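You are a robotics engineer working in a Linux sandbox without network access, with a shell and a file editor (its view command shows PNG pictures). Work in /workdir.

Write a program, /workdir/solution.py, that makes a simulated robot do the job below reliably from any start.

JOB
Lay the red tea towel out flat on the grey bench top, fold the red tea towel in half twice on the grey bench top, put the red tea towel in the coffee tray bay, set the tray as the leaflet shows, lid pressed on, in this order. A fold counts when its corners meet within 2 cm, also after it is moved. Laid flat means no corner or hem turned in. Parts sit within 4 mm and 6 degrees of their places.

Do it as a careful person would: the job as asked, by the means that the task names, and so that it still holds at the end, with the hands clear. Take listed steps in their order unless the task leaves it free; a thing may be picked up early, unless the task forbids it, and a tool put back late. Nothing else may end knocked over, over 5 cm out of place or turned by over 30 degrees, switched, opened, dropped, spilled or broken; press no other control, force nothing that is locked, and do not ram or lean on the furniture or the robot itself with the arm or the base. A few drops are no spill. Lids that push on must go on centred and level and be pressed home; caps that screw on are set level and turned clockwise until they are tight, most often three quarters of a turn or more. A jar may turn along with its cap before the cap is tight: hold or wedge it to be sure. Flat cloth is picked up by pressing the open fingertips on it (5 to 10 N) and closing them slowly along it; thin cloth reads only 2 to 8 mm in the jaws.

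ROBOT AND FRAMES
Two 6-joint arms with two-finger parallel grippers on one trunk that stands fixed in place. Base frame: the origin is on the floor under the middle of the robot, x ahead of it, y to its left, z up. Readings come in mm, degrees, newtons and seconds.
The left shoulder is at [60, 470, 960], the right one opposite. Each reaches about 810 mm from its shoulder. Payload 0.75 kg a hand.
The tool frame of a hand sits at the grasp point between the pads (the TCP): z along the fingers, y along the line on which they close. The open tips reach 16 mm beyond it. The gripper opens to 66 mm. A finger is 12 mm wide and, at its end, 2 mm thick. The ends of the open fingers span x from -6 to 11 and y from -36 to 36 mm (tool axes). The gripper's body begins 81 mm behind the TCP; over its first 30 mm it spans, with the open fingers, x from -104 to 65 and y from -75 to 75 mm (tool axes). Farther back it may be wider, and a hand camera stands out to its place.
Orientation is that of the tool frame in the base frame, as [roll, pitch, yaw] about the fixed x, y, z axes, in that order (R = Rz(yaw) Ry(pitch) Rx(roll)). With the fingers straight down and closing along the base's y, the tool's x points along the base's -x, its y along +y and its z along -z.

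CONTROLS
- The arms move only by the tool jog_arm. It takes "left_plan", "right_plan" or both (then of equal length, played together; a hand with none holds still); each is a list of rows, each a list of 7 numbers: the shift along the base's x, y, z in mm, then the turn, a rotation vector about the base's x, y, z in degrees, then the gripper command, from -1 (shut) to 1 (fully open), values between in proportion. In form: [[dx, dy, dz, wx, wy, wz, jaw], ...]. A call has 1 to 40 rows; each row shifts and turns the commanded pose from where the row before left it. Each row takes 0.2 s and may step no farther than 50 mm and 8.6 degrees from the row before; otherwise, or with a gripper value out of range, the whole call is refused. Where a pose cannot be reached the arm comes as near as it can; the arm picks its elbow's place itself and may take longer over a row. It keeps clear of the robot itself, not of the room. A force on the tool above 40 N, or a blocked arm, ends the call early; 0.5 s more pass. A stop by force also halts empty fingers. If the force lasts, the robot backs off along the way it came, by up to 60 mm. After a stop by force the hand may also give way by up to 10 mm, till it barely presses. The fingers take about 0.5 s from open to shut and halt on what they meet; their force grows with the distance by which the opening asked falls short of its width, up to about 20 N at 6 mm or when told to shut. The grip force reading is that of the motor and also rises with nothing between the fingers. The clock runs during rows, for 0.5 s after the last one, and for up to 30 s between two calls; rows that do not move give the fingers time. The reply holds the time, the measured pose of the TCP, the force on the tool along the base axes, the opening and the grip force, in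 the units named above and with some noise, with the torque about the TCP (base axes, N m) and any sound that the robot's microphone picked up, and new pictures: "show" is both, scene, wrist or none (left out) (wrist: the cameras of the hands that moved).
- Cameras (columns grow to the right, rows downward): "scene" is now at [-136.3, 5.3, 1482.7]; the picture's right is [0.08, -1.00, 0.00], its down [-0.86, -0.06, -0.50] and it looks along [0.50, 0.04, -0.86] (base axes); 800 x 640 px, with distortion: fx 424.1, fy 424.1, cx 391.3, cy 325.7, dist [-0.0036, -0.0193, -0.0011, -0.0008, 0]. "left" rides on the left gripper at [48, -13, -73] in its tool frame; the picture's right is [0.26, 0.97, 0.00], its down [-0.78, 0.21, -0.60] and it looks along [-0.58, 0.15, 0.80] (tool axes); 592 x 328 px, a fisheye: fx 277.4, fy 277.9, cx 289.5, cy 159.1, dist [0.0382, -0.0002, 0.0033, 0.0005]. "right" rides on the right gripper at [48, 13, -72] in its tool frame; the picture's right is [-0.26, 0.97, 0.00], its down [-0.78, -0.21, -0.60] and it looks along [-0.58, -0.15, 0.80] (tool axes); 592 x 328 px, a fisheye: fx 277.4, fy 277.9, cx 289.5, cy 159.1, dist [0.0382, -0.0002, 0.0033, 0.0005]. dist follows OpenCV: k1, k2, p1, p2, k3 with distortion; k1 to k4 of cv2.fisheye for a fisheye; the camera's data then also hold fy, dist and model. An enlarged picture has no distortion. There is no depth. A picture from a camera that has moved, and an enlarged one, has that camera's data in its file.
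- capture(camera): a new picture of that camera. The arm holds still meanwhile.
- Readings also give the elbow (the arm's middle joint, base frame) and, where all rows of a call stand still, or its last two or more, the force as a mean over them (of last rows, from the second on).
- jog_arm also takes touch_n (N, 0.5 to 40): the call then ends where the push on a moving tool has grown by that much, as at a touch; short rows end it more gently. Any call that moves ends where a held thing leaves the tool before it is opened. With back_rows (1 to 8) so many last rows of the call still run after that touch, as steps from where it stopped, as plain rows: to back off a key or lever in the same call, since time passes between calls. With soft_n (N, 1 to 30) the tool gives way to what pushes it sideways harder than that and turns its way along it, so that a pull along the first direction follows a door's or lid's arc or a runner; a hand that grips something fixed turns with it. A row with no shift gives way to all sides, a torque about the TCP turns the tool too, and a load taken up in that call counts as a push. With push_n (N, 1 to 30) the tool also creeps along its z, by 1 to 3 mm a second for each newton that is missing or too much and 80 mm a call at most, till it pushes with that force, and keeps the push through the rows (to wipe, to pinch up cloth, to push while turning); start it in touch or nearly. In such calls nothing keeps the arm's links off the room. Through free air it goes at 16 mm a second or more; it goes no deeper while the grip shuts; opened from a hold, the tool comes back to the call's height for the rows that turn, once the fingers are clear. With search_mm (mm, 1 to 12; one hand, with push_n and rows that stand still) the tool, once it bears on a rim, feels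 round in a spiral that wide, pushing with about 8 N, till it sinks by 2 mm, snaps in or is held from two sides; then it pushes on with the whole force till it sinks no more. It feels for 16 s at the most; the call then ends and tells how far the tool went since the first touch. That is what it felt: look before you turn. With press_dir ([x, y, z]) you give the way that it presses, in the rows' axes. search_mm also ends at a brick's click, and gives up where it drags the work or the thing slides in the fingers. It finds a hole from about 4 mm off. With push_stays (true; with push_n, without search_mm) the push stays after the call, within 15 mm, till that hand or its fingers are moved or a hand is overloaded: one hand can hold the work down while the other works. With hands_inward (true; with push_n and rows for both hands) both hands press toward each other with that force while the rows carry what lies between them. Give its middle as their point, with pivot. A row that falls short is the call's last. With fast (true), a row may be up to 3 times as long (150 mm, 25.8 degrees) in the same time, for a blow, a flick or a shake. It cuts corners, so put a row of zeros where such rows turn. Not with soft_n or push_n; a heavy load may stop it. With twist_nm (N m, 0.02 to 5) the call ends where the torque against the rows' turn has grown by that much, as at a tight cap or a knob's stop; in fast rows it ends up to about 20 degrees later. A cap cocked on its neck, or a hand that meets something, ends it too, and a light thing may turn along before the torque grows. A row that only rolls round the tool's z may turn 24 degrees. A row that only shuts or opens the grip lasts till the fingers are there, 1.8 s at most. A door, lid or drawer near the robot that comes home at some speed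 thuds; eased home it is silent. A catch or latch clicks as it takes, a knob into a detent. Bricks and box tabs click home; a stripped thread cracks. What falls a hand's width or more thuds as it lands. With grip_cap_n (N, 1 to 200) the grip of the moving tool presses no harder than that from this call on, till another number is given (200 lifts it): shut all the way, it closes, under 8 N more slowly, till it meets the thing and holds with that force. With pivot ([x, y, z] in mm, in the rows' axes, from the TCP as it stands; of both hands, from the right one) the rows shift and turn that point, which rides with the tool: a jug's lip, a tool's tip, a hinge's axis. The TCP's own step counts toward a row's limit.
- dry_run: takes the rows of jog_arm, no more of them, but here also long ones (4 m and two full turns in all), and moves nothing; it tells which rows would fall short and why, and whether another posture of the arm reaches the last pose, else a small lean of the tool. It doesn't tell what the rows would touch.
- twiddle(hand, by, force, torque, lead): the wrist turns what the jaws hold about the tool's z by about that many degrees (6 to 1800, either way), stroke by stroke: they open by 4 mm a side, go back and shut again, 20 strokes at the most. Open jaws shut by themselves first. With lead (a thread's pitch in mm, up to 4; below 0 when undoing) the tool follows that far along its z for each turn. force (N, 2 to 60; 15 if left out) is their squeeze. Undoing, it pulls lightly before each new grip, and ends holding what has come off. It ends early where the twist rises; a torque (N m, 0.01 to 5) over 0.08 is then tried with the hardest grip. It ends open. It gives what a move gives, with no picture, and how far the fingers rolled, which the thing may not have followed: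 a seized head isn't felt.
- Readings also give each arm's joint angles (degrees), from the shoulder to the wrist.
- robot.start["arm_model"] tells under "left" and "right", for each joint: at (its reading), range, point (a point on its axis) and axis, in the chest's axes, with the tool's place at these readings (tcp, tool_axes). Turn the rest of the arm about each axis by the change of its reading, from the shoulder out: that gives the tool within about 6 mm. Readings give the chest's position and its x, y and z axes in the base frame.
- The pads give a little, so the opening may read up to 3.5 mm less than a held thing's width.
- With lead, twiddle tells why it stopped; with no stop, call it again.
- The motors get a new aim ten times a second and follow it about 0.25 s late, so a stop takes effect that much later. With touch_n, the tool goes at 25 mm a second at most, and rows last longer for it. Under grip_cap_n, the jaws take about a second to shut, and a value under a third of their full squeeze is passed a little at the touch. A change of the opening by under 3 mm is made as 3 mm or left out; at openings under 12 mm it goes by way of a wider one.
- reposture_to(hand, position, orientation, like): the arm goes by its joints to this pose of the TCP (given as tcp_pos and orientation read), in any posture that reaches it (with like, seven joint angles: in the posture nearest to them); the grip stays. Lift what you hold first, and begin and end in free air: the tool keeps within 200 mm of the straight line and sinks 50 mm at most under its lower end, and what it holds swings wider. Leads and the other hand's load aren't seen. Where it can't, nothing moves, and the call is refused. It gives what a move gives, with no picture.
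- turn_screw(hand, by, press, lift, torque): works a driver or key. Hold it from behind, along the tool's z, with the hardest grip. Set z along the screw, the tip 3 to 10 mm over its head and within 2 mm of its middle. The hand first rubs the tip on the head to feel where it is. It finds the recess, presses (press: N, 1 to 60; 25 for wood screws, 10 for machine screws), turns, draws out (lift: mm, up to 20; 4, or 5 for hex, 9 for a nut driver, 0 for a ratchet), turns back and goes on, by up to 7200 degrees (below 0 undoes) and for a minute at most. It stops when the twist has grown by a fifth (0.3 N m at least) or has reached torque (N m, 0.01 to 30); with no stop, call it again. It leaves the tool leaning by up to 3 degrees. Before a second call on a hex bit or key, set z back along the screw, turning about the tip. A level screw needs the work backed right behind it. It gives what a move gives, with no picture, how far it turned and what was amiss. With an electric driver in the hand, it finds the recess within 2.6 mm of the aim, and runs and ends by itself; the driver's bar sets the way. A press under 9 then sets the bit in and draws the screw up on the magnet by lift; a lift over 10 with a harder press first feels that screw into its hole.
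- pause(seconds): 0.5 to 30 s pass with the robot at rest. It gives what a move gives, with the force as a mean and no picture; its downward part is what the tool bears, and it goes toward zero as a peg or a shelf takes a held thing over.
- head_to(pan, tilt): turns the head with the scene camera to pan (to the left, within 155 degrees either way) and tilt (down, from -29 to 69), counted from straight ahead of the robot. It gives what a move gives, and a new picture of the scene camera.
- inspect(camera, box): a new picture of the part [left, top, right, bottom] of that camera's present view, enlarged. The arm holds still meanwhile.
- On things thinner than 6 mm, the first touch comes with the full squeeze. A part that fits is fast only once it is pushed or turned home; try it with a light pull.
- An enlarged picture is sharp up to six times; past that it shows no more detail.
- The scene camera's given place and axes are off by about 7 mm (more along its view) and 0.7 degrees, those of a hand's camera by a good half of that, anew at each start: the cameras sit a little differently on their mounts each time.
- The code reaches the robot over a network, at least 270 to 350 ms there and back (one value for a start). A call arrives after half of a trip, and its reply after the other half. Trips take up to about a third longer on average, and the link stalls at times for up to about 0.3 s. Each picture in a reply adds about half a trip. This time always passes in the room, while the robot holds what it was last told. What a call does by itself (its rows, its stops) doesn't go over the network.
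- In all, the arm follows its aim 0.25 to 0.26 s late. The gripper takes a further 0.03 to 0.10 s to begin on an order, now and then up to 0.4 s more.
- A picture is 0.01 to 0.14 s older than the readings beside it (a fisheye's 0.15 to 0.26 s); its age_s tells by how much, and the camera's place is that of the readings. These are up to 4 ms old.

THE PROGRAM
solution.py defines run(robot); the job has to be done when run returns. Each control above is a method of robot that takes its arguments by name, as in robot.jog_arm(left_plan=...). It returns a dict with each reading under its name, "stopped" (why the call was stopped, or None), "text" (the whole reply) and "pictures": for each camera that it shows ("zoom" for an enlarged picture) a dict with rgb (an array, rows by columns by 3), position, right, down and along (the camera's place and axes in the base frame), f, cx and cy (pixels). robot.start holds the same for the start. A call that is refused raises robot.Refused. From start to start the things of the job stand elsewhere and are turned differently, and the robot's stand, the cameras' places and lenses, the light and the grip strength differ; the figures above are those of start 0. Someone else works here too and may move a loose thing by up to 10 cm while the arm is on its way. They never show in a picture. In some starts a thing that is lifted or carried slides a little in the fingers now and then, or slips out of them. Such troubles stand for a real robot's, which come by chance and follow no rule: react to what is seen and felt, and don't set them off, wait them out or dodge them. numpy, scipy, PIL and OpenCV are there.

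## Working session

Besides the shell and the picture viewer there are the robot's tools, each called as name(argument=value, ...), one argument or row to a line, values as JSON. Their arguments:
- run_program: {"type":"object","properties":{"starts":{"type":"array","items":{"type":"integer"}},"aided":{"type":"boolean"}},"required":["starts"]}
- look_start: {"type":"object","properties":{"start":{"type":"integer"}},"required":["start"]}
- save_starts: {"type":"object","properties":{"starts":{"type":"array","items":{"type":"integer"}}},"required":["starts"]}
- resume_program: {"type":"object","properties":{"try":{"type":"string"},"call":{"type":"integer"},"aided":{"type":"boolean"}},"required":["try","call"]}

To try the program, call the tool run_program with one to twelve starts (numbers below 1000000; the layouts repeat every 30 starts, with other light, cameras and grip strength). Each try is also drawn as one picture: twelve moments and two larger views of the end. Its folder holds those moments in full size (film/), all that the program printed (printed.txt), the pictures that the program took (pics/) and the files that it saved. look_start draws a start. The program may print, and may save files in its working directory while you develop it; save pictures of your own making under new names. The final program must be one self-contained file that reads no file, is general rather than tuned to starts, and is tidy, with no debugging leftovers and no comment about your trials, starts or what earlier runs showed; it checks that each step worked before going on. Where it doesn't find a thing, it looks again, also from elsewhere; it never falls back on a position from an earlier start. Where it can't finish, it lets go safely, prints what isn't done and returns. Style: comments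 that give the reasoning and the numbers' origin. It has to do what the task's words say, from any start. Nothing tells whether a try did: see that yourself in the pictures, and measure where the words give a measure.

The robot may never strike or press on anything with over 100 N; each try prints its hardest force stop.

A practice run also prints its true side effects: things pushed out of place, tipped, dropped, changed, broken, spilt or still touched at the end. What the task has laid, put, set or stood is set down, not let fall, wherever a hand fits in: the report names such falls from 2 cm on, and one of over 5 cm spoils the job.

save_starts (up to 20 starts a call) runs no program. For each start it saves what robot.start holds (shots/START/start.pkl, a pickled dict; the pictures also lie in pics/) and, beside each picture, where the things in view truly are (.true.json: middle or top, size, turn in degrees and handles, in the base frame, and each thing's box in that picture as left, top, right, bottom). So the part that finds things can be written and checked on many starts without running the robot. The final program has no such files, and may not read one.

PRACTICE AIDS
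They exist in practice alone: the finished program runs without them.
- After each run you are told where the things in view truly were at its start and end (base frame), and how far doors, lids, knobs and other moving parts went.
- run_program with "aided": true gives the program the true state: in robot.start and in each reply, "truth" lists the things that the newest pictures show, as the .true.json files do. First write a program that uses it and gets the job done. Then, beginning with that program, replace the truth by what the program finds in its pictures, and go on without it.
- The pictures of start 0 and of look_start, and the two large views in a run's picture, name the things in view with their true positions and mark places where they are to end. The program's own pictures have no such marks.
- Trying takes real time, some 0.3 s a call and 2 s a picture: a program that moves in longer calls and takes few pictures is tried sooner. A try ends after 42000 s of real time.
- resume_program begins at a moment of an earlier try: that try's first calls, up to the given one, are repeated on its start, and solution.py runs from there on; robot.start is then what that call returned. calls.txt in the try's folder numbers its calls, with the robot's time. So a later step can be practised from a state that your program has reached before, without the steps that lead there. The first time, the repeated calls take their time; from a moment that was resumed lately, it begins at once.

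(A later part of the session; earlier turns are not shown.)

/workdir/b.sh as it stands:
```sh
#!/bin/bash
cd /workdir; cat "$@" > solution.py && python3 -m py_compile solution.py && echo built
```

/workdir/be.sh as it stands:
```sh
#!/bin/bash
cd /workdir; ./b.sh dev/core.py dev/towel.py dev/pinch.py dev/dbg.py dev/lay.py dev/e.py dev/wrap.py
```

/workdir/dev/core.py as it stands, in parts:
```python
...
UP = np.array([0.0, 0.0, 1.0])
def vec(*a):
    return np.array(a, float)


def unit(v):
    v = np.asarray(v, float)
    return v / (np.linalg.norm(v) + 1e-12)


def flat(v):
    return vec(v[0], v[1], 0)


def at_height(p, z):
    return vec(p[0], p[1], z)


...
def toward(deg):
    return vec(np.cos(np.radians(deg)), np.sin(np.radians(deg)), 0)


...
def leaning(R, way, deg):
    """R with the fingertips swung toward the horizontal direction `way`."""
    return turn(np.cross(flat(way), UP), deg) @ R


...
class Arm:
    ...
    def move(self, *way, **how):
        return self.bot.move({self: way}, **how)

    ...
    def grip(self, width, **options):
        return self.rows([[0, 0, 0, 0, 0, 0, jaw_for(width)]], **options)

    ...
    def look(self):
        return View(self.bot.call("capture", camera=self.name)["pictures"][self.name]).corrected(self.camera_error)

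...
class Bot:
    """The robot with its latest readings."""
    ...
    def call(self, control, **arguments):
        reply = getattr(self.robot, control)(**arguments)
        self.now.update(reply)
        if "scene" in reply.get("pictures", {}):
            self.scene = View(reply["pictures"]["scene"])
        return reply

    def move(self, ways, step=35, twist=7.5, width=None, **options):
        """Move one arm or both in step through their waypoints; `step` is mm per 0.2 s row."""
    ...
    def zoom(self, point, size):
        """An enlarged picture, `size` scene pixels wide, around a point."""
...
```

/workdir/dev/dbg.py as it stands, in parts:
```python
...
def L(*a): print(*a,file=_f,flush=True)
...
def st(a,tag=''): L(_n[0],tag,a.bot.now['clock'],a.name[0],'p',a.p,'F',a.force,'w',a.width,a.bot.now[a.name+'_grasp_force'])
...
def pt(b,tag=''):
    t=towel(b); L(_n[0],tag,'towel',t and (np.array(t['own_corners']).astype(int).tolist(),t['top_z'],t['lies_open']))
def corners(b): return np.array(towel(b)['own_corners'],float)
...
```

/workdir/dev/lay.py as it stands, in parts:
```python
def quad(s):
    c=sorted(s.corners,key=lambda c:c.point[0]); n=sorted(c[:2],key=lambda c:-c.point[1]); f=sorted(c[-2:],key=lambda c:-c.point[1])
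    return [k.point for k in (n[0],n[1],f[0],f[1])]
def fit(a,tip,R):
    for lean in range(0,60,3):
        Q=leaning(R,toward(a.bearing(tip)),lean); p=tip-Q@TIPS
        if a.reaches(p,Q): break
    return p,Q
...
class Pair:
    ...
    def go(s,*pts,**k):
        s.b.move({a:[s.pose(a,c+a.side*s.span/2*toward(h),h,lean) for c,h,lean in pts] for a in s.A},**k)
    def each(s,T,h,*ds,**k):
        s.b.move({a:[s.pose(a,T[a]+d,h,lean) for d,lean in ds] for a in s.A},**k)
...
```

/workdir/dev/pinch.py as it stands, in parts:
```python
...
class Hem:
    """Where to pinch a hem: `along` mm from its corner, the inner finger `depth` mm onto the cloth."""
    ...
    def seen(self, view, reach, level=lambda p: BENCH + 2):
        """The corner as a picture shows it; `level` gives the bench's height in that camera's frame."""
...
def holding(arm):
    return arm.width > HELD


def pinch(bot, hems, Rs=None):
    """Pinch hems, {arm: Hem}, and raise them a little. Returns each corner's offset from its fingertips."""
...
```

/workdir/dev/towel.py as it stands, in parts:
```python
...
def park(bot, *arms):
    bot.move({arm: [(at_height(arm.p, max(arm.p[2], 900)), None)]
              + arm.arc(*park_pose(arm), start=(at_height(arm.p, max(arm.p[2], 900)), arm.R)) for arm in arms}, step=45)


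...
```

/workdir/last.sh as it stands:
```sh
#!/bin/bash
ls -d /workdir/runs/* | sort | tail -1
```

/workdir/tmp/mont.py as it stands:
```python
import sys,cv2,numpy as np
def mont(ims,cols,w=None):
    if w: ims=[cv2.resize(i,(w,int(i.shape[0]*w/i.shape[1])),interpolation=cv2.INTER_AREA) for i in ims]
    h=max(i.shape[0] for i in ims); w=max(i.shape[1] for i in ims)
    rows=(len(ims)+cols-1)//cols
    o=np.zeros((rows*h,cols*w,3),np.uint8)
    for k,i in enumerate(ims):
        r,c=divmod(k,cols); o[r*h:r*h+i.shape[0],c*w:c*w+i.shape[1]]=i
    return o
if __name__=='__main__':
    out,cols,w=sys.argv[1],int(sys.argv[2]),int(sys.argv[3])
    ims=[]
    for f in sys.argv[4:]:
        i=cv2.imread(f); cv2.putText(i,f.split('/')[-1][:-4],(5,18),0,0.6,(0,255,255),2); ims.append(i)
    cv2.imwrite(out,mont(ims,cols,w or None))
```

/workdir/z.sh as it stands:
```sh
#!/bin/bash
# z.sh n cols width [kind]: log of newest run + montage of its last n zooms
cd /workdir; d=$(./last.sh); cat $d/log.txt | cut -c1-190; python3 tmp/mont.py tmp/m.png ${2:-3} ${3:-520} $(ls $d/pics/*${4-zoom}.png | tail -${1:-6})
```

```bash
cd /workdir; ./z.sh 9 3 520 ""; ls runs/056_start2/pics/*.png | tail -20 | xargs -n1 basename | tr '\n' ' '
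```

```text
2  292.7 l p [ 337.9  148.8 1061.1] F [ 0.5 -1.3 -2.8] w 2.1 7.1
2  292.7 r p [ 340.4 -187.9 1066.4] F [ 0.  -0.2 -2.3] w 1.8 26.9
4 hang towel ([[341, 161, 1054], [338, -207, 1051], [355, -231, 782], [357, 159, 767]], 1059.0, 0.12)
5  300.8 l p [519.7 148.4 904.2] F [-5.7  3.4 -0.5] w 2.1 7.0
5  300.8 r p [ 520.8 -186.4  904.7] F [-5.8 -2.  -0.2] w 1.8 26.9
6 laid towel ([[524, 161, 896], [526, -208, 887], [375, -224, 741], [366, 163, 741]], 898.0, 0.61)
call 6
   scene [344.  170.5   0. ] +shift [350.9 159.3   0. ]
   scene [ 350.  -231.5    0. ] +shift [ 362. -228.    0.]
   hand [352.9 150.3   0. ] tips [419.8 133.7 816.3]
   hand [ 344. -220.    0.] tips [ 429.7 -200.6  817.4]
10  towel ([[420, 143, 825], [438, -230, 815], [371, -228, 741], [380, 158, 741]], 827.0, 0.5)
   hand [351.9 152.3   0. ] tips [392.7 131.1 781.1]
   hand [ 344. -220.    0.] tips [ 384.5 -201.3  778.2]
13  towel ([[393, 140, 790], [393, -231, 777], [371, -228, 741], [381, 157, 741]], 792.0, 0.46)
   hand [350.9 153.3   0. ] tips [376.9 130.2 764.7]
   hand [ 344. -220.    0.] tips [ 368.9 -199.9  765. ]
16  towel ([[378, 139, 774], [378, -229, 765], [371, -228, 741], [381, 157, 741]], 776.0, 0.45)
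17  towel ([[378, 139, 774], [378, -229, 765], [371, -228, 741], [381, 157, 741]], 776.0, 0.45)
call 17
23 folded towel ([[352, 141, 741], [365, -227, 749], [362, -228, 741], [381, 157, 741]], 760.0, 0.47)
  area 59 [([489, 160], 90, 1), ([346, 155], 92, 9), ([339, -234], 100, 2), ([491, -247], 81, 2)]
call 23
26 pressed 333.4 l p [420.4 118.9 761.9] F [-3.6  1.3  6.8] w 0.0 21.3
26 pressed 333.4 r p [ 416.1 -199.9  759.2] F [-1.2 -1.8  8.9] w 0.0 20.8
28  towel ([[437, 191, 741], [348, -173, 744], [341, -174, 741], [470, 196, 741]], 759.0, 0.47)
28    339.0 l p [497.  149.6 762.2] F [-6.4  2.4  4.6] w 0.0 20.8
28    339.0 r p [ 399.2 -147.6  759.2] F [-3.1 -5.7  5.7] w 0.0 21.3
30  towel ([[523, 236, 741], [328, -83, 744], [321, -81, 741], [556, 231, 741]], 759.0, 0.48)
30    344.8 l p [572.4 180.2 761.7] F [-7.   2.5  5.6] w 0.0 21.5
30    344.8 r p [380.  -75.3 758.2] F [-3.8 -5.2  3.4] w 0.0 21.4
32  towel ([[605, 256, 741], [328, 12, 744], [321, 15, 741], [635, 242, 741]], 759.0, 0.47)
32    350.5 l p [637.8 190.7 762.2] F [-10.4   3.7   4.7] w 0.0 21.3
32    350.5 r p [377.    6.5 757.6] F [-4.  -7.7  4. ] w 0.0 21.6
35 turned towel ([[603, 258, 741], [326, 14, 744], [320, 17, 741], [633, 244, 741]], 759.0, 0.48)
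  area 57 [([611, 271], 90, 12), ([302, 32], 97, 3), ([400, -82], 83, 4), ([707, 166], 76, 5)]
call 35
   calibrated True [-2.2  1.7 -9.1 -0.  -0.1  0.1]
   coarse [ 3.5 -8.8  0. ]
   calibrated True [-1.9  2.3  1.1 -0.  -0.2  0.4]
   coarse [ 2.5 -4.5  0. ]
   STOP 43 stopped in row 19 (left hand): the torque grew by the amount asked; the commanded pose is now the me
   level 5.2 [323.7   7.9 748.2]
   fine [-16.3   0.6   0. ]
   off aim [-0.3 -1.   0.4]
49 closed 387.6 l p [313.5  12.1 761.5] F [-2.1 -1.1  5.9] w 0.0 21.6
50 raised, 23.9 s 389.2 l p [312.7  24.3 771. ] F [ 0.9 -4.4 -3.4] w 0.0 20.6
   fine [0.1 1.4 0. ]
   off aim [-0.3  0.8 -1.1]
55 closed 398.2 l p [309.5  18.5 761.4] F [-2.4 -1.1  8.1] w 0.0 21.0
56 raised, 34.8 s 400.1 l p [313.6  26.4 775.3] F [ 2.1 -3.4 -3.6] w 0.0 20.7
   fine [-1.4  0.1  0. ]
   off aim [-0.6  0.1 -0.8]
60 closed 408.1 l p [309.3  19.9 761.3] F [-1.9  0.1  6.7] w 0.0 20.2
61 raised, 44.6 s 409.9 l p [311.8  27.3 774.4] F [ 1.2 -3.1 -3.8] w 0.0 19.7
63  towel ([[603, 258, 741], [319, 10, 743], [321, 13, 741], [633, 244, 741]], 759.0, 0.49)
held None
call 63
197_left.png 198_right.png 200_left.png 201_right.png 202_zoom.png 208_zoom.png 209_zoom.png 214_scene.png 216_scene.png 218_scene.png 221_zoom.png 223_left.png 224_left.png 225_right.png 226_right.png 232_left.png 240_left.png 246_left.png 250_left.png 251_right.png 
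```

View /workdir/tmp/m.png

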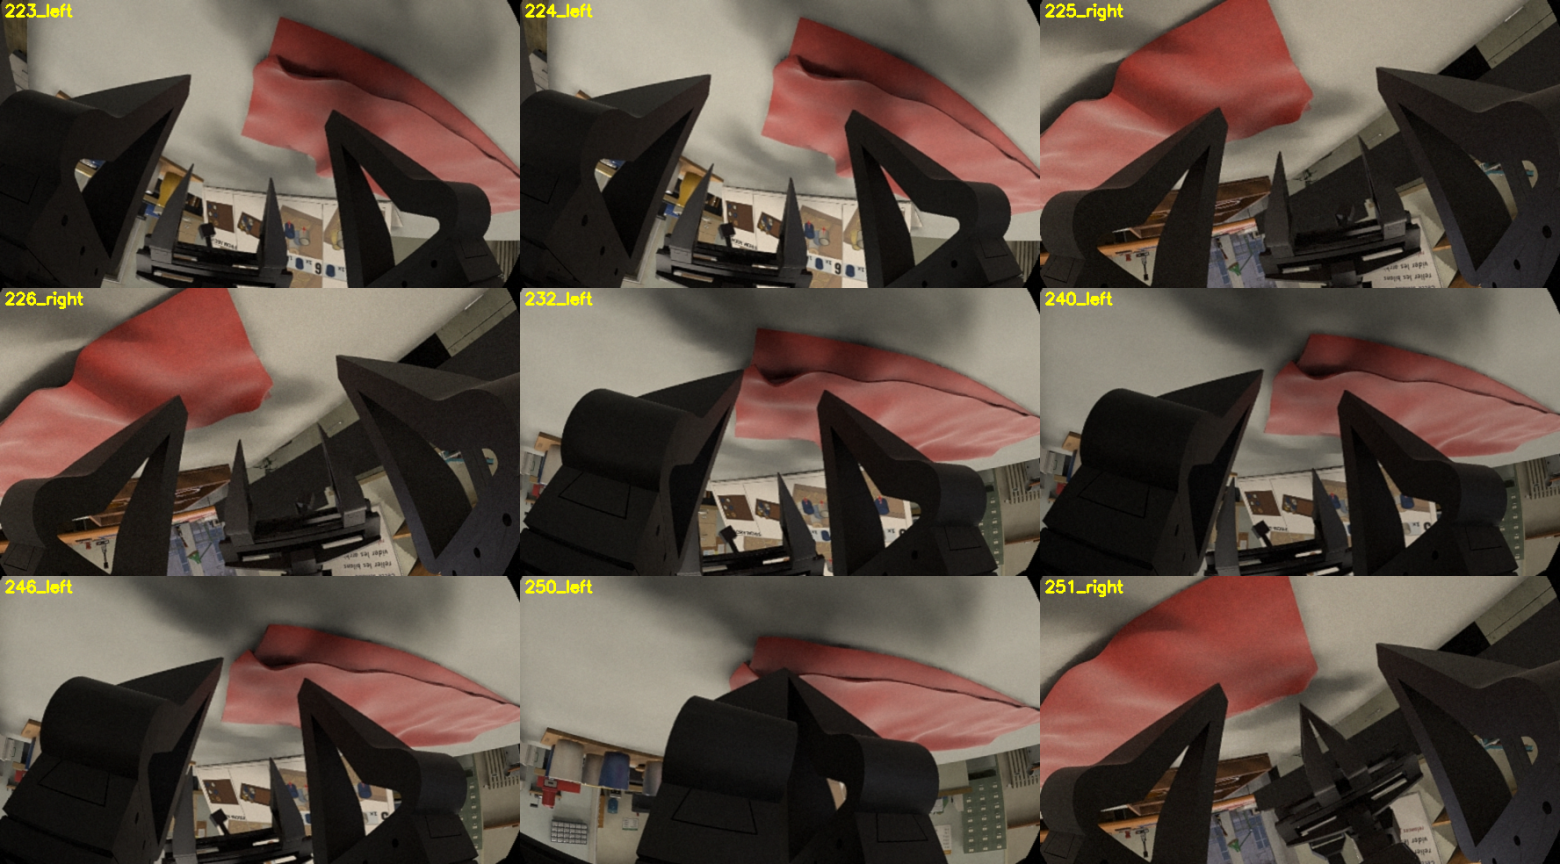

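```bash
cd /workdir; d=runs/056_start2; ls $d/pics/*zoom.png; python3 tmp/mont.py tmp/m.png 3 520 $(ls $d/pics/*zoom.png)
```

```text
runs/056_start2/pics/188_zoom.png
runs/056_start2/pics/190_zoom.png
runs/056_start2/pics/202_zoom.png
runs/056_start2/pics/208_zoom.png
runs/056_start2/pics/209_zoom.png
runs/056_start2/pics/221_zoom.png
```

View /workdir/tmp/m.png

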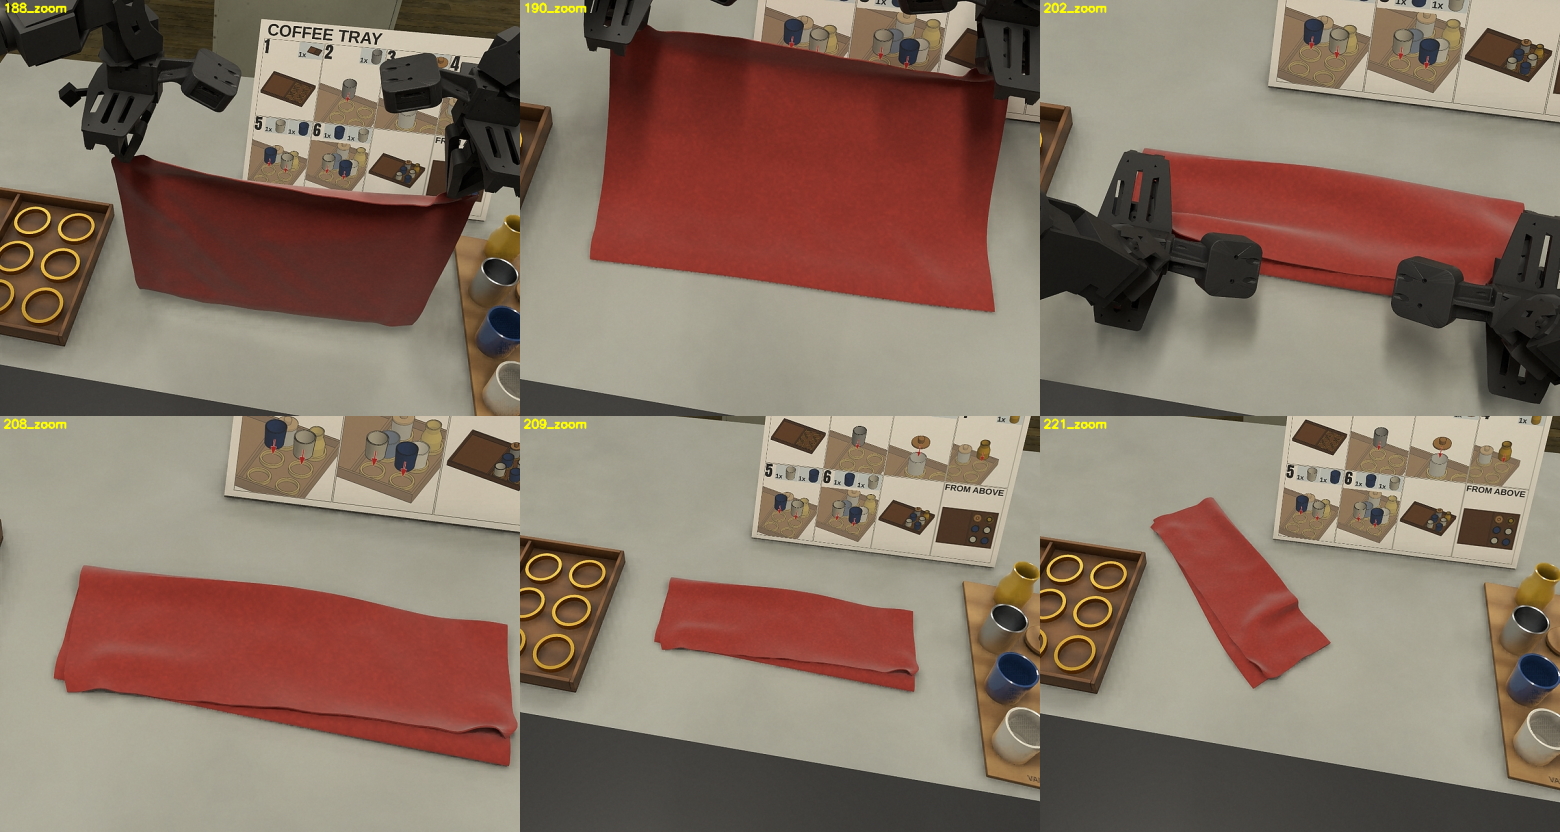

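```bash
cd /workdir
cat >> dev/lay.py <<'E'
def flip(b,H,T,width,length,c,lean=35,th=90,h0=90,last=25,lift=None):
    """hybrid flip away from the robot; c = middle of the open edge; T = far corners now (arm frames)"""
    l,r=b.left,b.right; e=toward(th); n=toward(th+90); P=Pair(b,width-H[l].along-H[r].along-2,h0); m=flat(l.tips+r.tips)/2; rad=length/2-H[l].depth; f=c+length/2*n
    P.go((m+790*UP,h0,0),((m+flat(f))/2+10*n+(740+0.7*rad)*UP,(h0+th)/2,-lean*.3),(f+15*n+(lift or rad+12)*UP,th,-lean*.6),step=12); st(l); st(r); v=b.zoom(c+60*n,300); pt(b,'lifted'); L('call',_n[0])
    if not (holding(l) and holding(r)): return
    P.go((f-5*n+rad*UP,th,-lean*.8),(f-0.5*rad*n+0.82*rad*UP,th,-lean),step=12); v=b.zoom(c+60*n,300); pt(b)
    C=corners(b); C=C[np.argsort(C[:,2])[:2]]; C=C[np.argsort(-C@e)]
    T={a:Hem(C[i]+T[a],-a.side*e,n,H[a].along) for i,a in enumerate((l,r))}
    def goal():
        u=unit(T[l].corner-T[r].corner)
        return {a:at_height(T[a].corner-a.side*(H[a].along+1)*u-H[a].depth*np.cross(u,UP),740) for a in (l,r)}
    for s,z in ((0.28*rad,0.62*rad),(10,42),(0,last)):
        P.each(goal(),th,(s*n+z*UP,-lean),step=9)
        for a in (l,r): p=T[a].seen(a.look(),25); L('   hand',p,'tips',a.tips); T[a].corner=p
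        pt(b)
    b.zoom(c+60*n,260); L('call',_n[0])
    if not (holding(l) and holding(r)): return
    b.move({a:[(a.p,None)] for a in (l,r)},width=34); b.call('pause',seconds=0.5); l.look(); r.look(); pt(b,'open')
    b.move({a:[(a.p-50*a.R[:,2],None)] for a in (l,r)},step=12); park(b,l,r); return True
E
cat > dev/e.py <<'E'
def run(robot):
    b=Bot(robot); l,r=b.left,b.right; b.call('capture',camera='scene')
    for a in (l,r): a.jaw=-1
    l.camera_error=vec(-2.8,1.6,-9.5,0,-.1,-.1); r.camera_error=vec(-1.6,3.7,.1,-.1,-.2,.3)
    H={l:Hem(UP,UP,UP),r:Hem(UP,UP,UP)}; sh={l:vec(0,-6,0),r:vec(0,6,0)}
    if not flip(b,H,sh,393,292,vec(450,-20,740)): return
    b.zoom(vec(400,-20,740),260); s=look(b,'folded'); L('call',_n[0])
E
./be.sh
```

```text
built
```

resume_program(
  try="runs/055_start2",
  call=142,
  aided=true,
)

```text
start 2: the program ran to its end; ended at 317 s after 23 calls; force stops 0; side effects: none; picture: runs/057_start2/film.png
truly, at the start (base frame, mm): red tea towel middle [332.0, 327.0, 761.0], its own corners [[353.0, 397.0, 743.0], [428.0, 305.0, 763.0], [341.0, 194.0, 741.0], [248.0, 415.0, 741.0]], 26% lying open; grey bench top top [575.0, 10.0, 740.0], turned -90.0 degrees; coffee tray bay top [395.0, -17.0, 745.0], turned -90.0 degrees; espresso cup middle [280.0, -345.0, 777.0], turned -94.0 degrees; espresso cup middle [364.0, -351.0, 777.0], turned -94.0 degrees; espresso cup middle [275.0, -429.0, 777.0], turned -94.0 degrees; espresso cup middle [345.0, -438.0, 777.0], turned 4.0 degrees; sugar pot middle [448.0, -356.0, 779.0], turned -94.0 degrees; milk flask middle [535.0, -395.0, 786.0], turned 73.0 degrees; sugar pot lid middle [455.0, -427.0, 762.0], turned 178.0 degrees; coffee tray middle [395.0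, -100.0, 755.0], turned -90.0 degrees; crockery board middle [397.0, -395.0, 744.0], turned -94.0 degrees; leaflet middle [705.0, -180.0, 873.0], turned -90.0 degrees
truly, at the end (base frame, mm): red tea towel middle [440.0, -42.0, 742.0], its own corners [[500.0, 154.0, 742.0], [513.0, -224.0, 753.0], [520.0, -228.0, 741.0], [498.0, 155.0, 741.0]], 51% lying open; grey bench top top [575.0, 10.0, 740.0], turned -90.0 degrees; coffee tray bay top [394.0, 513.0, 745.0], turned -91.0 degrees; espresso cup middle [280.0, -345.0, 777.0], turned -94.0 degrees; espresso cup middle [364.0, -351.0, 777.0], turned -94.0 degrees; espresso cup middle [275.0, -429.0, 777.0], turned -94.0 degrees; espresso cup middle [345.0, -438.0, 777.0], turned 4.0 degrees; sugar pot middle [448.0, -356.0, 779.0], turned -94.0 degrees; milk flask middle [535.0, -395.0, 786.0], turned 73.0 degrees; sugar pot lid middle [455.0, -427.0, 762.0], turned 178.0 degrees; coffee tray middle [392.0, 430.0, 755.0], turned -91.0 degrees; crockery board middle [397.0, -395.0, 744.0], turned -94.0 degrees
```

```bash
cd /workdir; d=$(./last.sh); cat $d/log.txt; python3 tmp/mont.py tmp/m.png 3 520 $(ls $d/pics/*zoom.png | head -4) $(ls $d/pics/*left.png | tail -2)  $(ls $d/pics/*right.png | tail -2)
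```

```text
2  292.5 l p [294.7 150.2 888.4] F [-3.7  2.6 -0.2] w 2.1 7.1
2  292.5 r p [ 296.1 -188.1  892. ] F [-3.7 -2.6  0. ] w 1.8 26.9
3 lifted towel ([[295, 164, 882], [290, -203, 882], [500, -217, 741], [500, 167, 741]], 890.0, 0.73)
call 3
5  towel ([[370, 163, 848], [366, -204, 848], [500, -217, 741], [500, 167, 741]], 854.0, 0.55)
   hand [500. 164.   0.] tips [443.1 138.5 815.6]
   hand [ 505. -227.    0.] tips [ 442.4 -187.6  816.3]
8  towel ([[450, 147, 825], [443, -200, 823], [501, -217, 741], [500, 167, 741]], 830.0, 0.49)
   hand [499. 158.   0.] tips [462.7 140.8 781.3]
   hand [ 512. -232.    0.] tips [ 469.7 -203.7  782. ]
11  towel ([[469, 151, 790], [470, -216, 789], [511, -224, 741], [500, 161, 741]], 796.0, 0.5)
   hand [498. 150.   0.] tips [478.6 133.5 767.7]
   hand [ 521. -237.    0.] tips [ 487.8 -209.9  764.9]
14  towel ([[484, 144, 776], [489, -222, 771], [521, -228, 741], [499, 155, 741]], 779.0, 0.5)
call 15
19 open towel ([[500, 154, 742], [496, -221, 769], [520, -228, 741], [498, 155, 741]], 769.0, 0.51)
23 folded towel ([[500, 154, 742], [513, -224, 753], [520, -228, 741], [498, 155, 741]], 753.0, 0.51)
  area 61 [([496, 162], 95, 3), ([347, 157], 89, 1), ([371, -251], 89, 2), ([521, -239], 88, 7)]
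call 23
```

View /workdir/tmp/m.png

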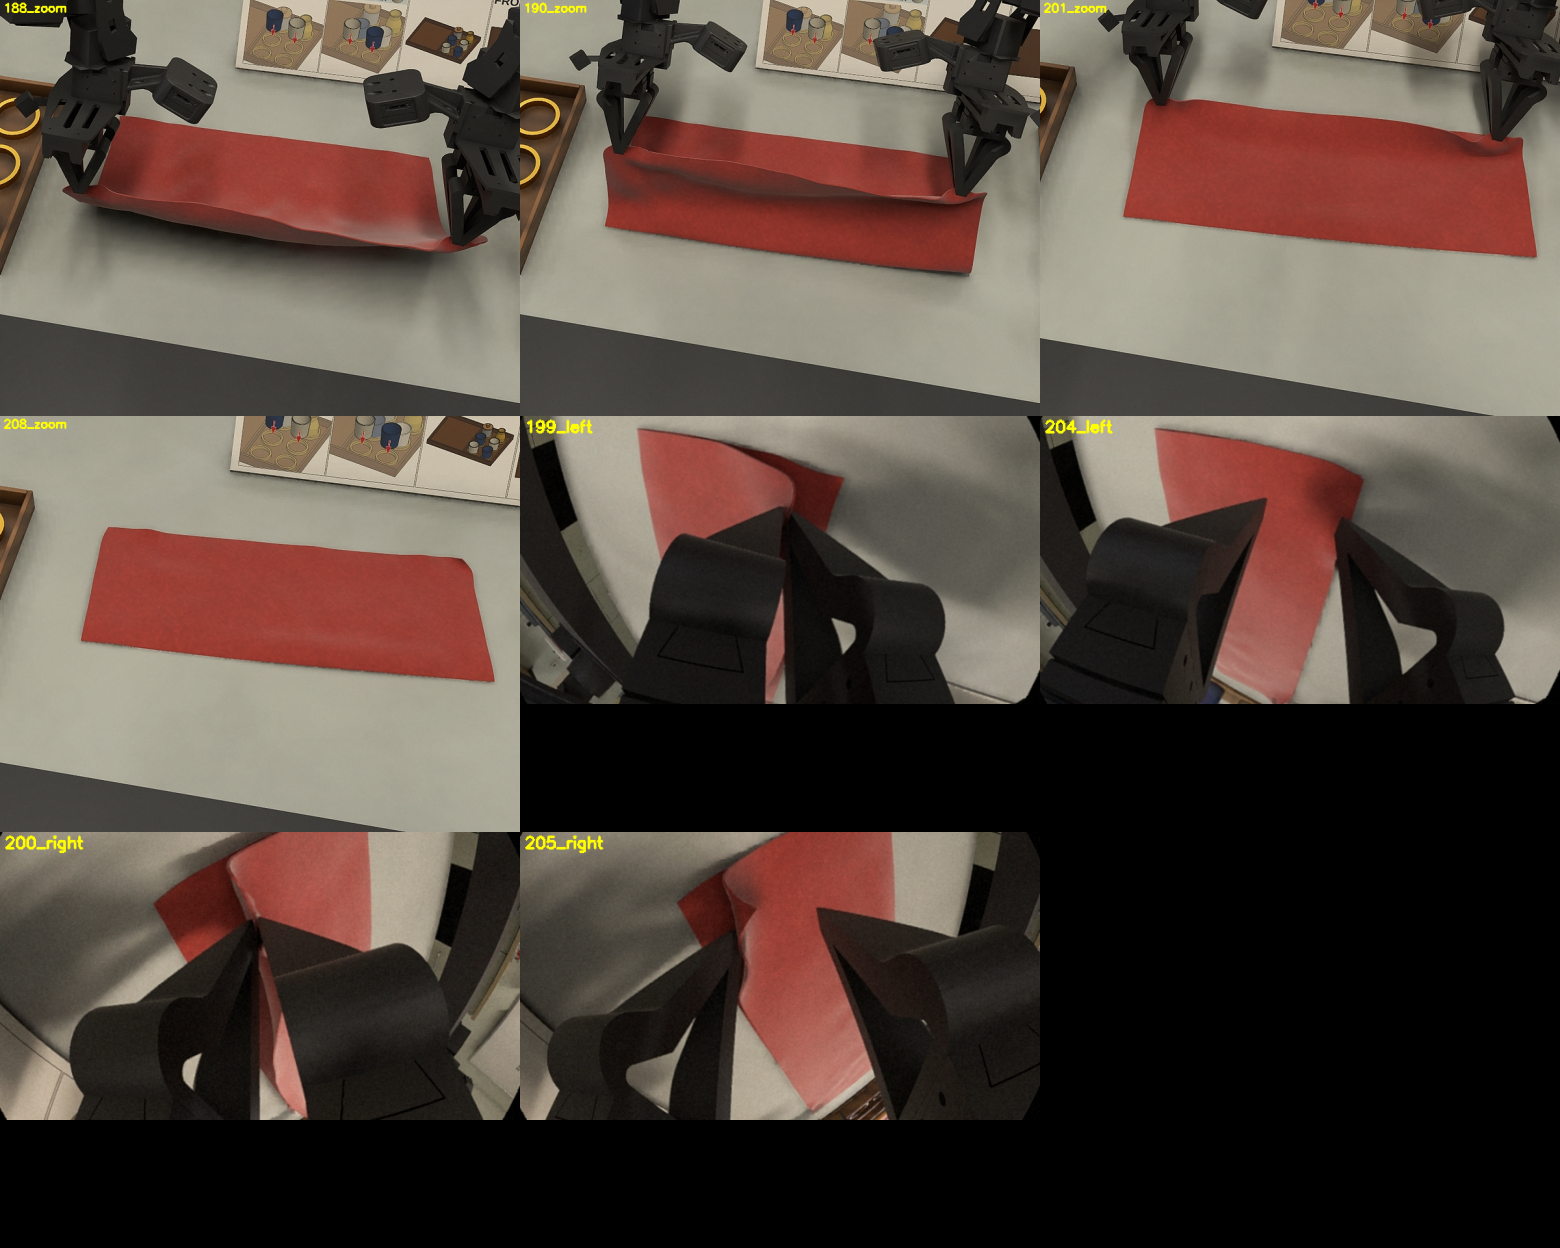

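```bash
cd /workdir
cat > dev/e.py <<'E'
def run(robot):
    b=Bot(robot); l,r=b.left,b.right; b.call('capture',camera='scene')
    s=look(b,'start'); nl,nr,fl,fr=quad(s); a=r
    H=Hem(fr,nr-fr,fl-fr,along=66)
    sh=pinch(b,{a:H}); a.look(); pt(b); L('call',_n[0])
    if sh is None: return
    R=a.R; n=-H.inward; rad=197-24; m=flat(a.tips); f=at_height(m+35*n+vec(-50,0,0),740)
    def go(*pts,**k): a.move(*[fit(a,p,leaning(R,n,k_)) for p,k_ in pts],**k)
    go((m+790*UP,10),((m+flat(f))/2+(740+.7*rad)*UP,20),(f+15*n+(rad+85)*UP,30),step=12); b.zoom(vec(420,-150,800),330); pt(b,'lifted')
    C=corners(b); T=flat(C[np.argmin(C[:,2]+0*C[:,0])]); far=flat(C[C[:,2]<750].mean(0)); t=at_height(far+66*H.leg,740); n=unit(flat(f-t)); f=t+197*n; L(t,f)
    go((f+10*n+(rad+5)*UP,30),(f-.5*rad*n+.82*rad*UP,35),step=12); b.zoom(vec(420,-150,800),330); a.look(); pt(b)
    go((t+(24+.28*rad)*n+.62*rad*UP,35),(t+44*n+65*UP,35),step=10); b.zoom(vec(420,-150,780),260); pt(b)
    go((t+24*n+28*UP,35),step=9); st(a); b.zoom(vec(420,-150,780),260); a.look(); pt(b)
    a.grip(34); b.call('pause',seconds=.5); a.go(a.p-50*a.R[:,2],step=12); park(b,a)
    b.zoom(vec(420,-150,740),220); pt(b,'end'); L('call',_n[0])
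E
./be.sh
```

```text
built
```

resume_program(
  try="runs/057_start2",
  call=165,
  aided=true,
)

```text
start 2: the program ran to its end; ended at 371 s after 31 calls; force stops 0; side effects: none; picture: runs/058_start2/film.png
truly, at the start (base frame, mm): red tea towel middle [332.0, 327.0, 761.0], its own corners [[353.0, 397.0, 743.0], [428.0, 305.0, 763.0], [341.0, 194.0, 741.0], [248.0, 415.0, 741.0]], 26% lying open; grey bench top top [575.0, 10.0, 740.0], turned -90.0 degrees; coffee tray bay top [395.0, -17.0, 745.0], turned -90.0 degrees; espresso cup middle [280.0, -345.0, 777.0], turned -94.0 degrees; espresso cup middle [364.0, -351.0, 777.0], turned -94.0 degrees; espresso cup middle [275.0, -429.0, 777.0], turned -94.0 degrees; espresso cup middle [345.0, -438.0, 777.0], turned 4.0 degrees; sugar pot middle [448.0, -356.0, 779.0], turned -94.0 degrees; milk flask middle [535.0, -395.0, 786.0], turned 73.0 degrees; sugar pot lid middle [455.0, -427.0, 762.0], turned 178.0 degrees; coffee tray middle [395.0, -100.0, 755.0], turned -90.0 degrees; crockery board middle [397.0, -395.0, 744.0], turned -94.0 degrees; leaflet middle [705.0, -180.0, 873.0], turned -90.0 degrees
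truly, at the end (base frame, mm): red tea towel middle [421.0, -145.0, 747.0], its own corners [[506.0, -49.0, 742.0], [478.0, -74.0, 744.0], [541.0, -229.0, 741.0], [499.0, -15.0, 741.0]], 36% lying open; grey bench top top [575.0, 10.0, 740.0], turned -90.0 degrees; coffee tray bay top [394.0, 513.0, 745.0], turned -91.0 degrees; espresso cup middle [280.0, -345.0, 777.0], turned -94.0 degrees; espresso cup middle [364.0, -351.0, 777.0], turned -94.0 degrees; espresso cup middle [275.0, -429.0, 777.0], turned -94.0 degrees; espresso cup middle [345.0, -438.0, 777.0], turned 4.0 degrees; sugar pot middle [448.0, -356.0, 779.0], turned -94.0 degrees; milk flask middle [535.0, -395.0, 786.0], turned 73.0 degrees; sugar pot lid middle [455.0, -427.0, 762.0], turned 178.0 degrees; coffee tray middle [392.0, 430.0, 755.0], turned -91.0 degrees; crockery board middle [397.0, -395.0, 744.0], turned -94.0 degrees
```

```bash
cd /workdir; d=$(./last.sh); cat $d/log.txt; python3 tmp/mont.py tmp/m.png 4 400 $(ls $d/pics/*zoom.png | tail -5) $(ls $d/pics/*right.png | tail -3)
```

```text
2 start towel ([[500, 154, 742], [513, -224, 753], [520, -228, 741], [498, 155, 741]], 753.0, 0.51)
  area 61 [([497, 161], 95, 4), ([347, 157], 89, 1), ([371, -251], 89, 2), ([521, -239], 88, 7)]
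   calibrated True [-0.7  2.1 -0.5 -0.  -0.1  0.4]
   coarse [7.5 7.6 0. ]
   STOP 8 stopped in row 16 (right hand): the torque grew by the amount asked; the commanded pose is now the m
   level 1.4 [ 465.3 -228.   739.9]
   fine [-2.  -0.2  0. ]
   off aim [-0.8  0.8 -0.6]
14 closed 341.4 r p [ 466.4 -218.9  757.5] F [-2.1 -4.4  8.1] w 7.0 12.1
15 raised, 20.7 s 343.3 r p [ 463.9 -212.3  776. ] F [ 0.9 -0.1 -2.5] w 1.4 27.2
16  towel ([[500, 149, 742], [510, -221, 764], [517, -233, 744], [498, 150, 741]], 767.0, 0.5)
call 16
18 lifted towel ([[506, -49, 742], [453, -246, 967], [466, -380, 823], [499, -15, 741]], 1000.0, 0.34)
[436.7 -37.1 740. ] [ 414.3 -232.9  740. ]
21  towel ([[506, -49, 742], [446, -125, 847], [526, -228, 741], [499, -15, 741]], 887.0, 0.37)
23  towel ([[506, -49, 742], [461, -77, 769], [535, -230, 741], [499, -15, 741]], 812.0, 0.36)
24  360.4 r p [435.6 -57.5 781.6] F [2.1 1.9 0.8] w 1.4 27.2
26  towel ([[506, -49, 741], [472, -73, 744], [539, -231, 741], [499, -15, 741]], 779.0, 0.36)
31 end towel ([[506, -49, 742], [478, -74, 744], [541, -229, 741], [499, -15, 741]], 776.0, 0.36)
call 31
```

View /workdir/tmp/m.png

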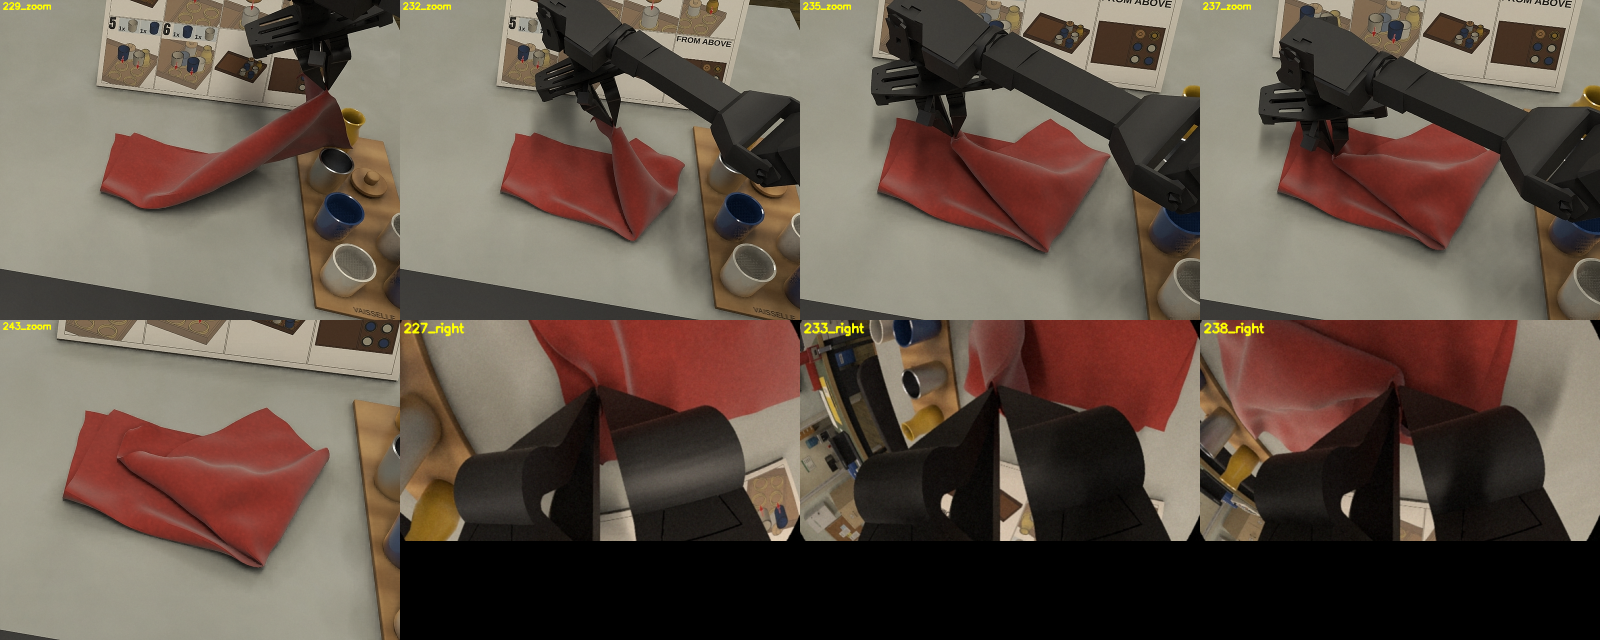

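```bash
cd /workdir; cat runs/036_start2/log.txt | cut -c1-170; echo; cat runs/037_start2/log.txt | cut -c1-170; sed -n '/^def run/,/^_run/p' runs/036_start2/solution.py | head -24; python3 tmp/mont.py tmp/m.png 4 400 $(ls runs/036_start2/pics/*zoom.png | tail -4) $(ls runs/037_start2/pics/*zoom.png | tail -4)
```

```text
2 start towel ([[426, 170, 741], [407, -225, 741], [419, -225, 742], [429, 166, 744]], 760.0, 0.5)
  area 56 [([428, 175], 87, 5), ([289, 171], 93, 1), ([274, -220], 88, 3), ([414, -231], 94, 2)]
   shift [ 1.5 -9. ] misfit 0.8 73
   STOP 7 stopped in row 19 (left hand): the torque grew by the amount asked; the commanded pose is now the me
   level 4.2 [363.4 156.  758.5]
8 pinched in 10.2 s, off aim [ 7.3 -1.6  1.5] 290.4 l p [367.2 151.  758.5] F [-1.6 -0.2  9.6] w 7.3 3.1
9  towel ([[421, 182, 741], [411, -211, 741], [423, -209, 742], [424, 174, 768]], 768.0, 0.49)
call 9
10  295.8 l p [ 368.6  187.  1145.6] F [ 6.4 -5.   4.1] w 7.3 3.1
12  towel ([[412, 223, 1121], [420, 194, 757], [443, 174, 766], [415, 181, 1155]], 1155.0, 0.06)
13  303.8 l p [366.2 -45.2 916.6] F [-6.  10.9 -1.8] w 7.3 2.8
14  towel ([[413, -10, 893], [402, 196, 741], [447, 174, 741], [414, -51, 927]], 927.0, 0.34)
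call 14
15  308.6 l p [368.2 154.  817.1] F [ 3.2 -4.8 -2.2] w 7.3 3.2
16  towel ([[419, 185, 791], [402, 196, 741], [447, 174, 741], [421, 165, 830]], 830.0, 0.26)
17  311.1 l p [367.2 156.9 774.7] F [ 0.2 -0.5  2.2] w 7.3 3.2
18  towel ([[413, 191, 748], [402, 196, 741], [447, 174, 741], [416, 179, 791]], 791.0, 0.27)
22  towel ([[427, 208, 741], [402, 196, 741], [447, 174, 741], [431, 208, 741]], 765.0, 0.28)
call 22

2 start towel ([[426, 170, 741], [407, -225, 741], [419, -225, 742], [429, 166, 744]], 760.0, 0.5)
  area 56 [([428, 175], 87, 5), ([289, 171], 93, 1), ([274, -220], 88, 3), ([414, -231], 94, 3)]
   shift [ 1.5 -9. ] misfit 0.7 72
   STOP 7 stopped in row 19 (left hand): the torque grew by the amount asked; the commanded pose is now the me
   level 4.7 [363.9 156.1 758.6]
8 pinched in 10.3 s, off aim [ 6.6 -2.7  2.2] 290.4 l p [366.9 151.8 759.2] F [-1.4  1.8  9.4] w 2.4 27.2
8  towel ([[403, 167, 769], [413, -206, 741], [425, -204, 742], [396, 168, 790]], 790.0, 0.46)
call 8
9  294.4 l p [367.9 302.2 895.9] F [ 3.7 -3.4 -2.5] w 2.4 27.0
10  295.5 l p [367.6 302.4 895.9] F [ 3.3 -2.9 -1.7] w 2.4 27.1
11  towel ([[408, 305, 905], [444, 5, 741], [455, 8, 742], [412, 305, 914]], 914.0, 0.37)
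call 11
50 [366.9 297.8 876.4] 0 0
70 [366.9 251.3 903.2] 5.12 0
90 [366.9 198.5 912.5] 10.24 0
110 [366.9 145.7 903.2] 15.36 0
130 [366.9  99.2 876.4] 20.48 0
150 [366.9  64.7 835.2] 25.6 0
165 [366.9  49.3 798. ] 29.44 0
175 [366.9  44.6 771.5] 32.0 6
13  towel ([[408, 193, 922], [444, 5, 741], [455, 8, 742], [414, 192, 926]], 926.0, 0.29)
15  towel ([[406, 52, 826], [444, 5, 741], [455, 8, 742], [409, 41, 828]], 840.0, 0.26)
16  304.9 l p [366.2  43.9 771.4] F [-5.5  8.7  1.5] w 2.4 27.4
17  towel ([[412, 39, 771], [444, 5, 741], [455, 8, 743], [412, 33, 757]], 783.0, 0.25)
19  towel ([[415, 48, 767], [444, 5, 741], [455, 8, 743], [417, 46, 749]], 787.0, 0.26)
22  towel ([[415, 46, 768], [444, 5, 741], [455, 8, 743], [417, 46, 749]], 787.0, 0.26)
call 22
def run(robot):
    b=Bot(robot); l,r=b.left,b.right; b.call('capture',camera='scene')
    s=look(b,'start'); nl,nr,fl,fr=quad(s); u=unit(nr+fr-nl-fl); m=(nl+fl)/2
    sh=pinch(b,{l:(m+12*u,u)},s,width=56); b.zoom(vec(380,0,740),300); pt(b); L('call',_n[0])
    R=l.R; x=l.p[0]
    l.move(*[fit(l,vec(x,y,z),R) for y,z in ((150,830),(110,1000),(120,1150),(185,1150))],step=25); st(l); b.call('pause',seconds=1); b.zoom(vec(380,100,900),400); pt(b)
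    l.move(*[fit(l,vec(x,y,z),R) for y,z in ((180,1125),(165,1100),(60,995),(-45,915))],step=15); st(l); b.zoom(vec(380,50,800),300); pt(b)
    C=corners(b); low=C[C[:,2]<760].mean(0); L('call',_n[0])
    l.move(*[fit(l,vec(x,y,z),R) for y,z in ((20,900),(low[1]-80,860),(low[1]-32,820))],step=15); st(l); b.zoom(vec(380,50,780),300); pt(b)
    l.move((vec(x,low[1]-28,772),R),step=10); st(l); b.zoom(vec(380,50,760),300); pt(b)
    l.grip(50); l.go(l.p+40*UP,step=12); park(b,l)
    b.zoom(vec(380,50,740),200); pt(b); L('call',_n[0])
_run=run
def run(robot):
    try: _run(robot)
    except Exception:
        import traceback; L(traceback.format_exc()[-900:])
```

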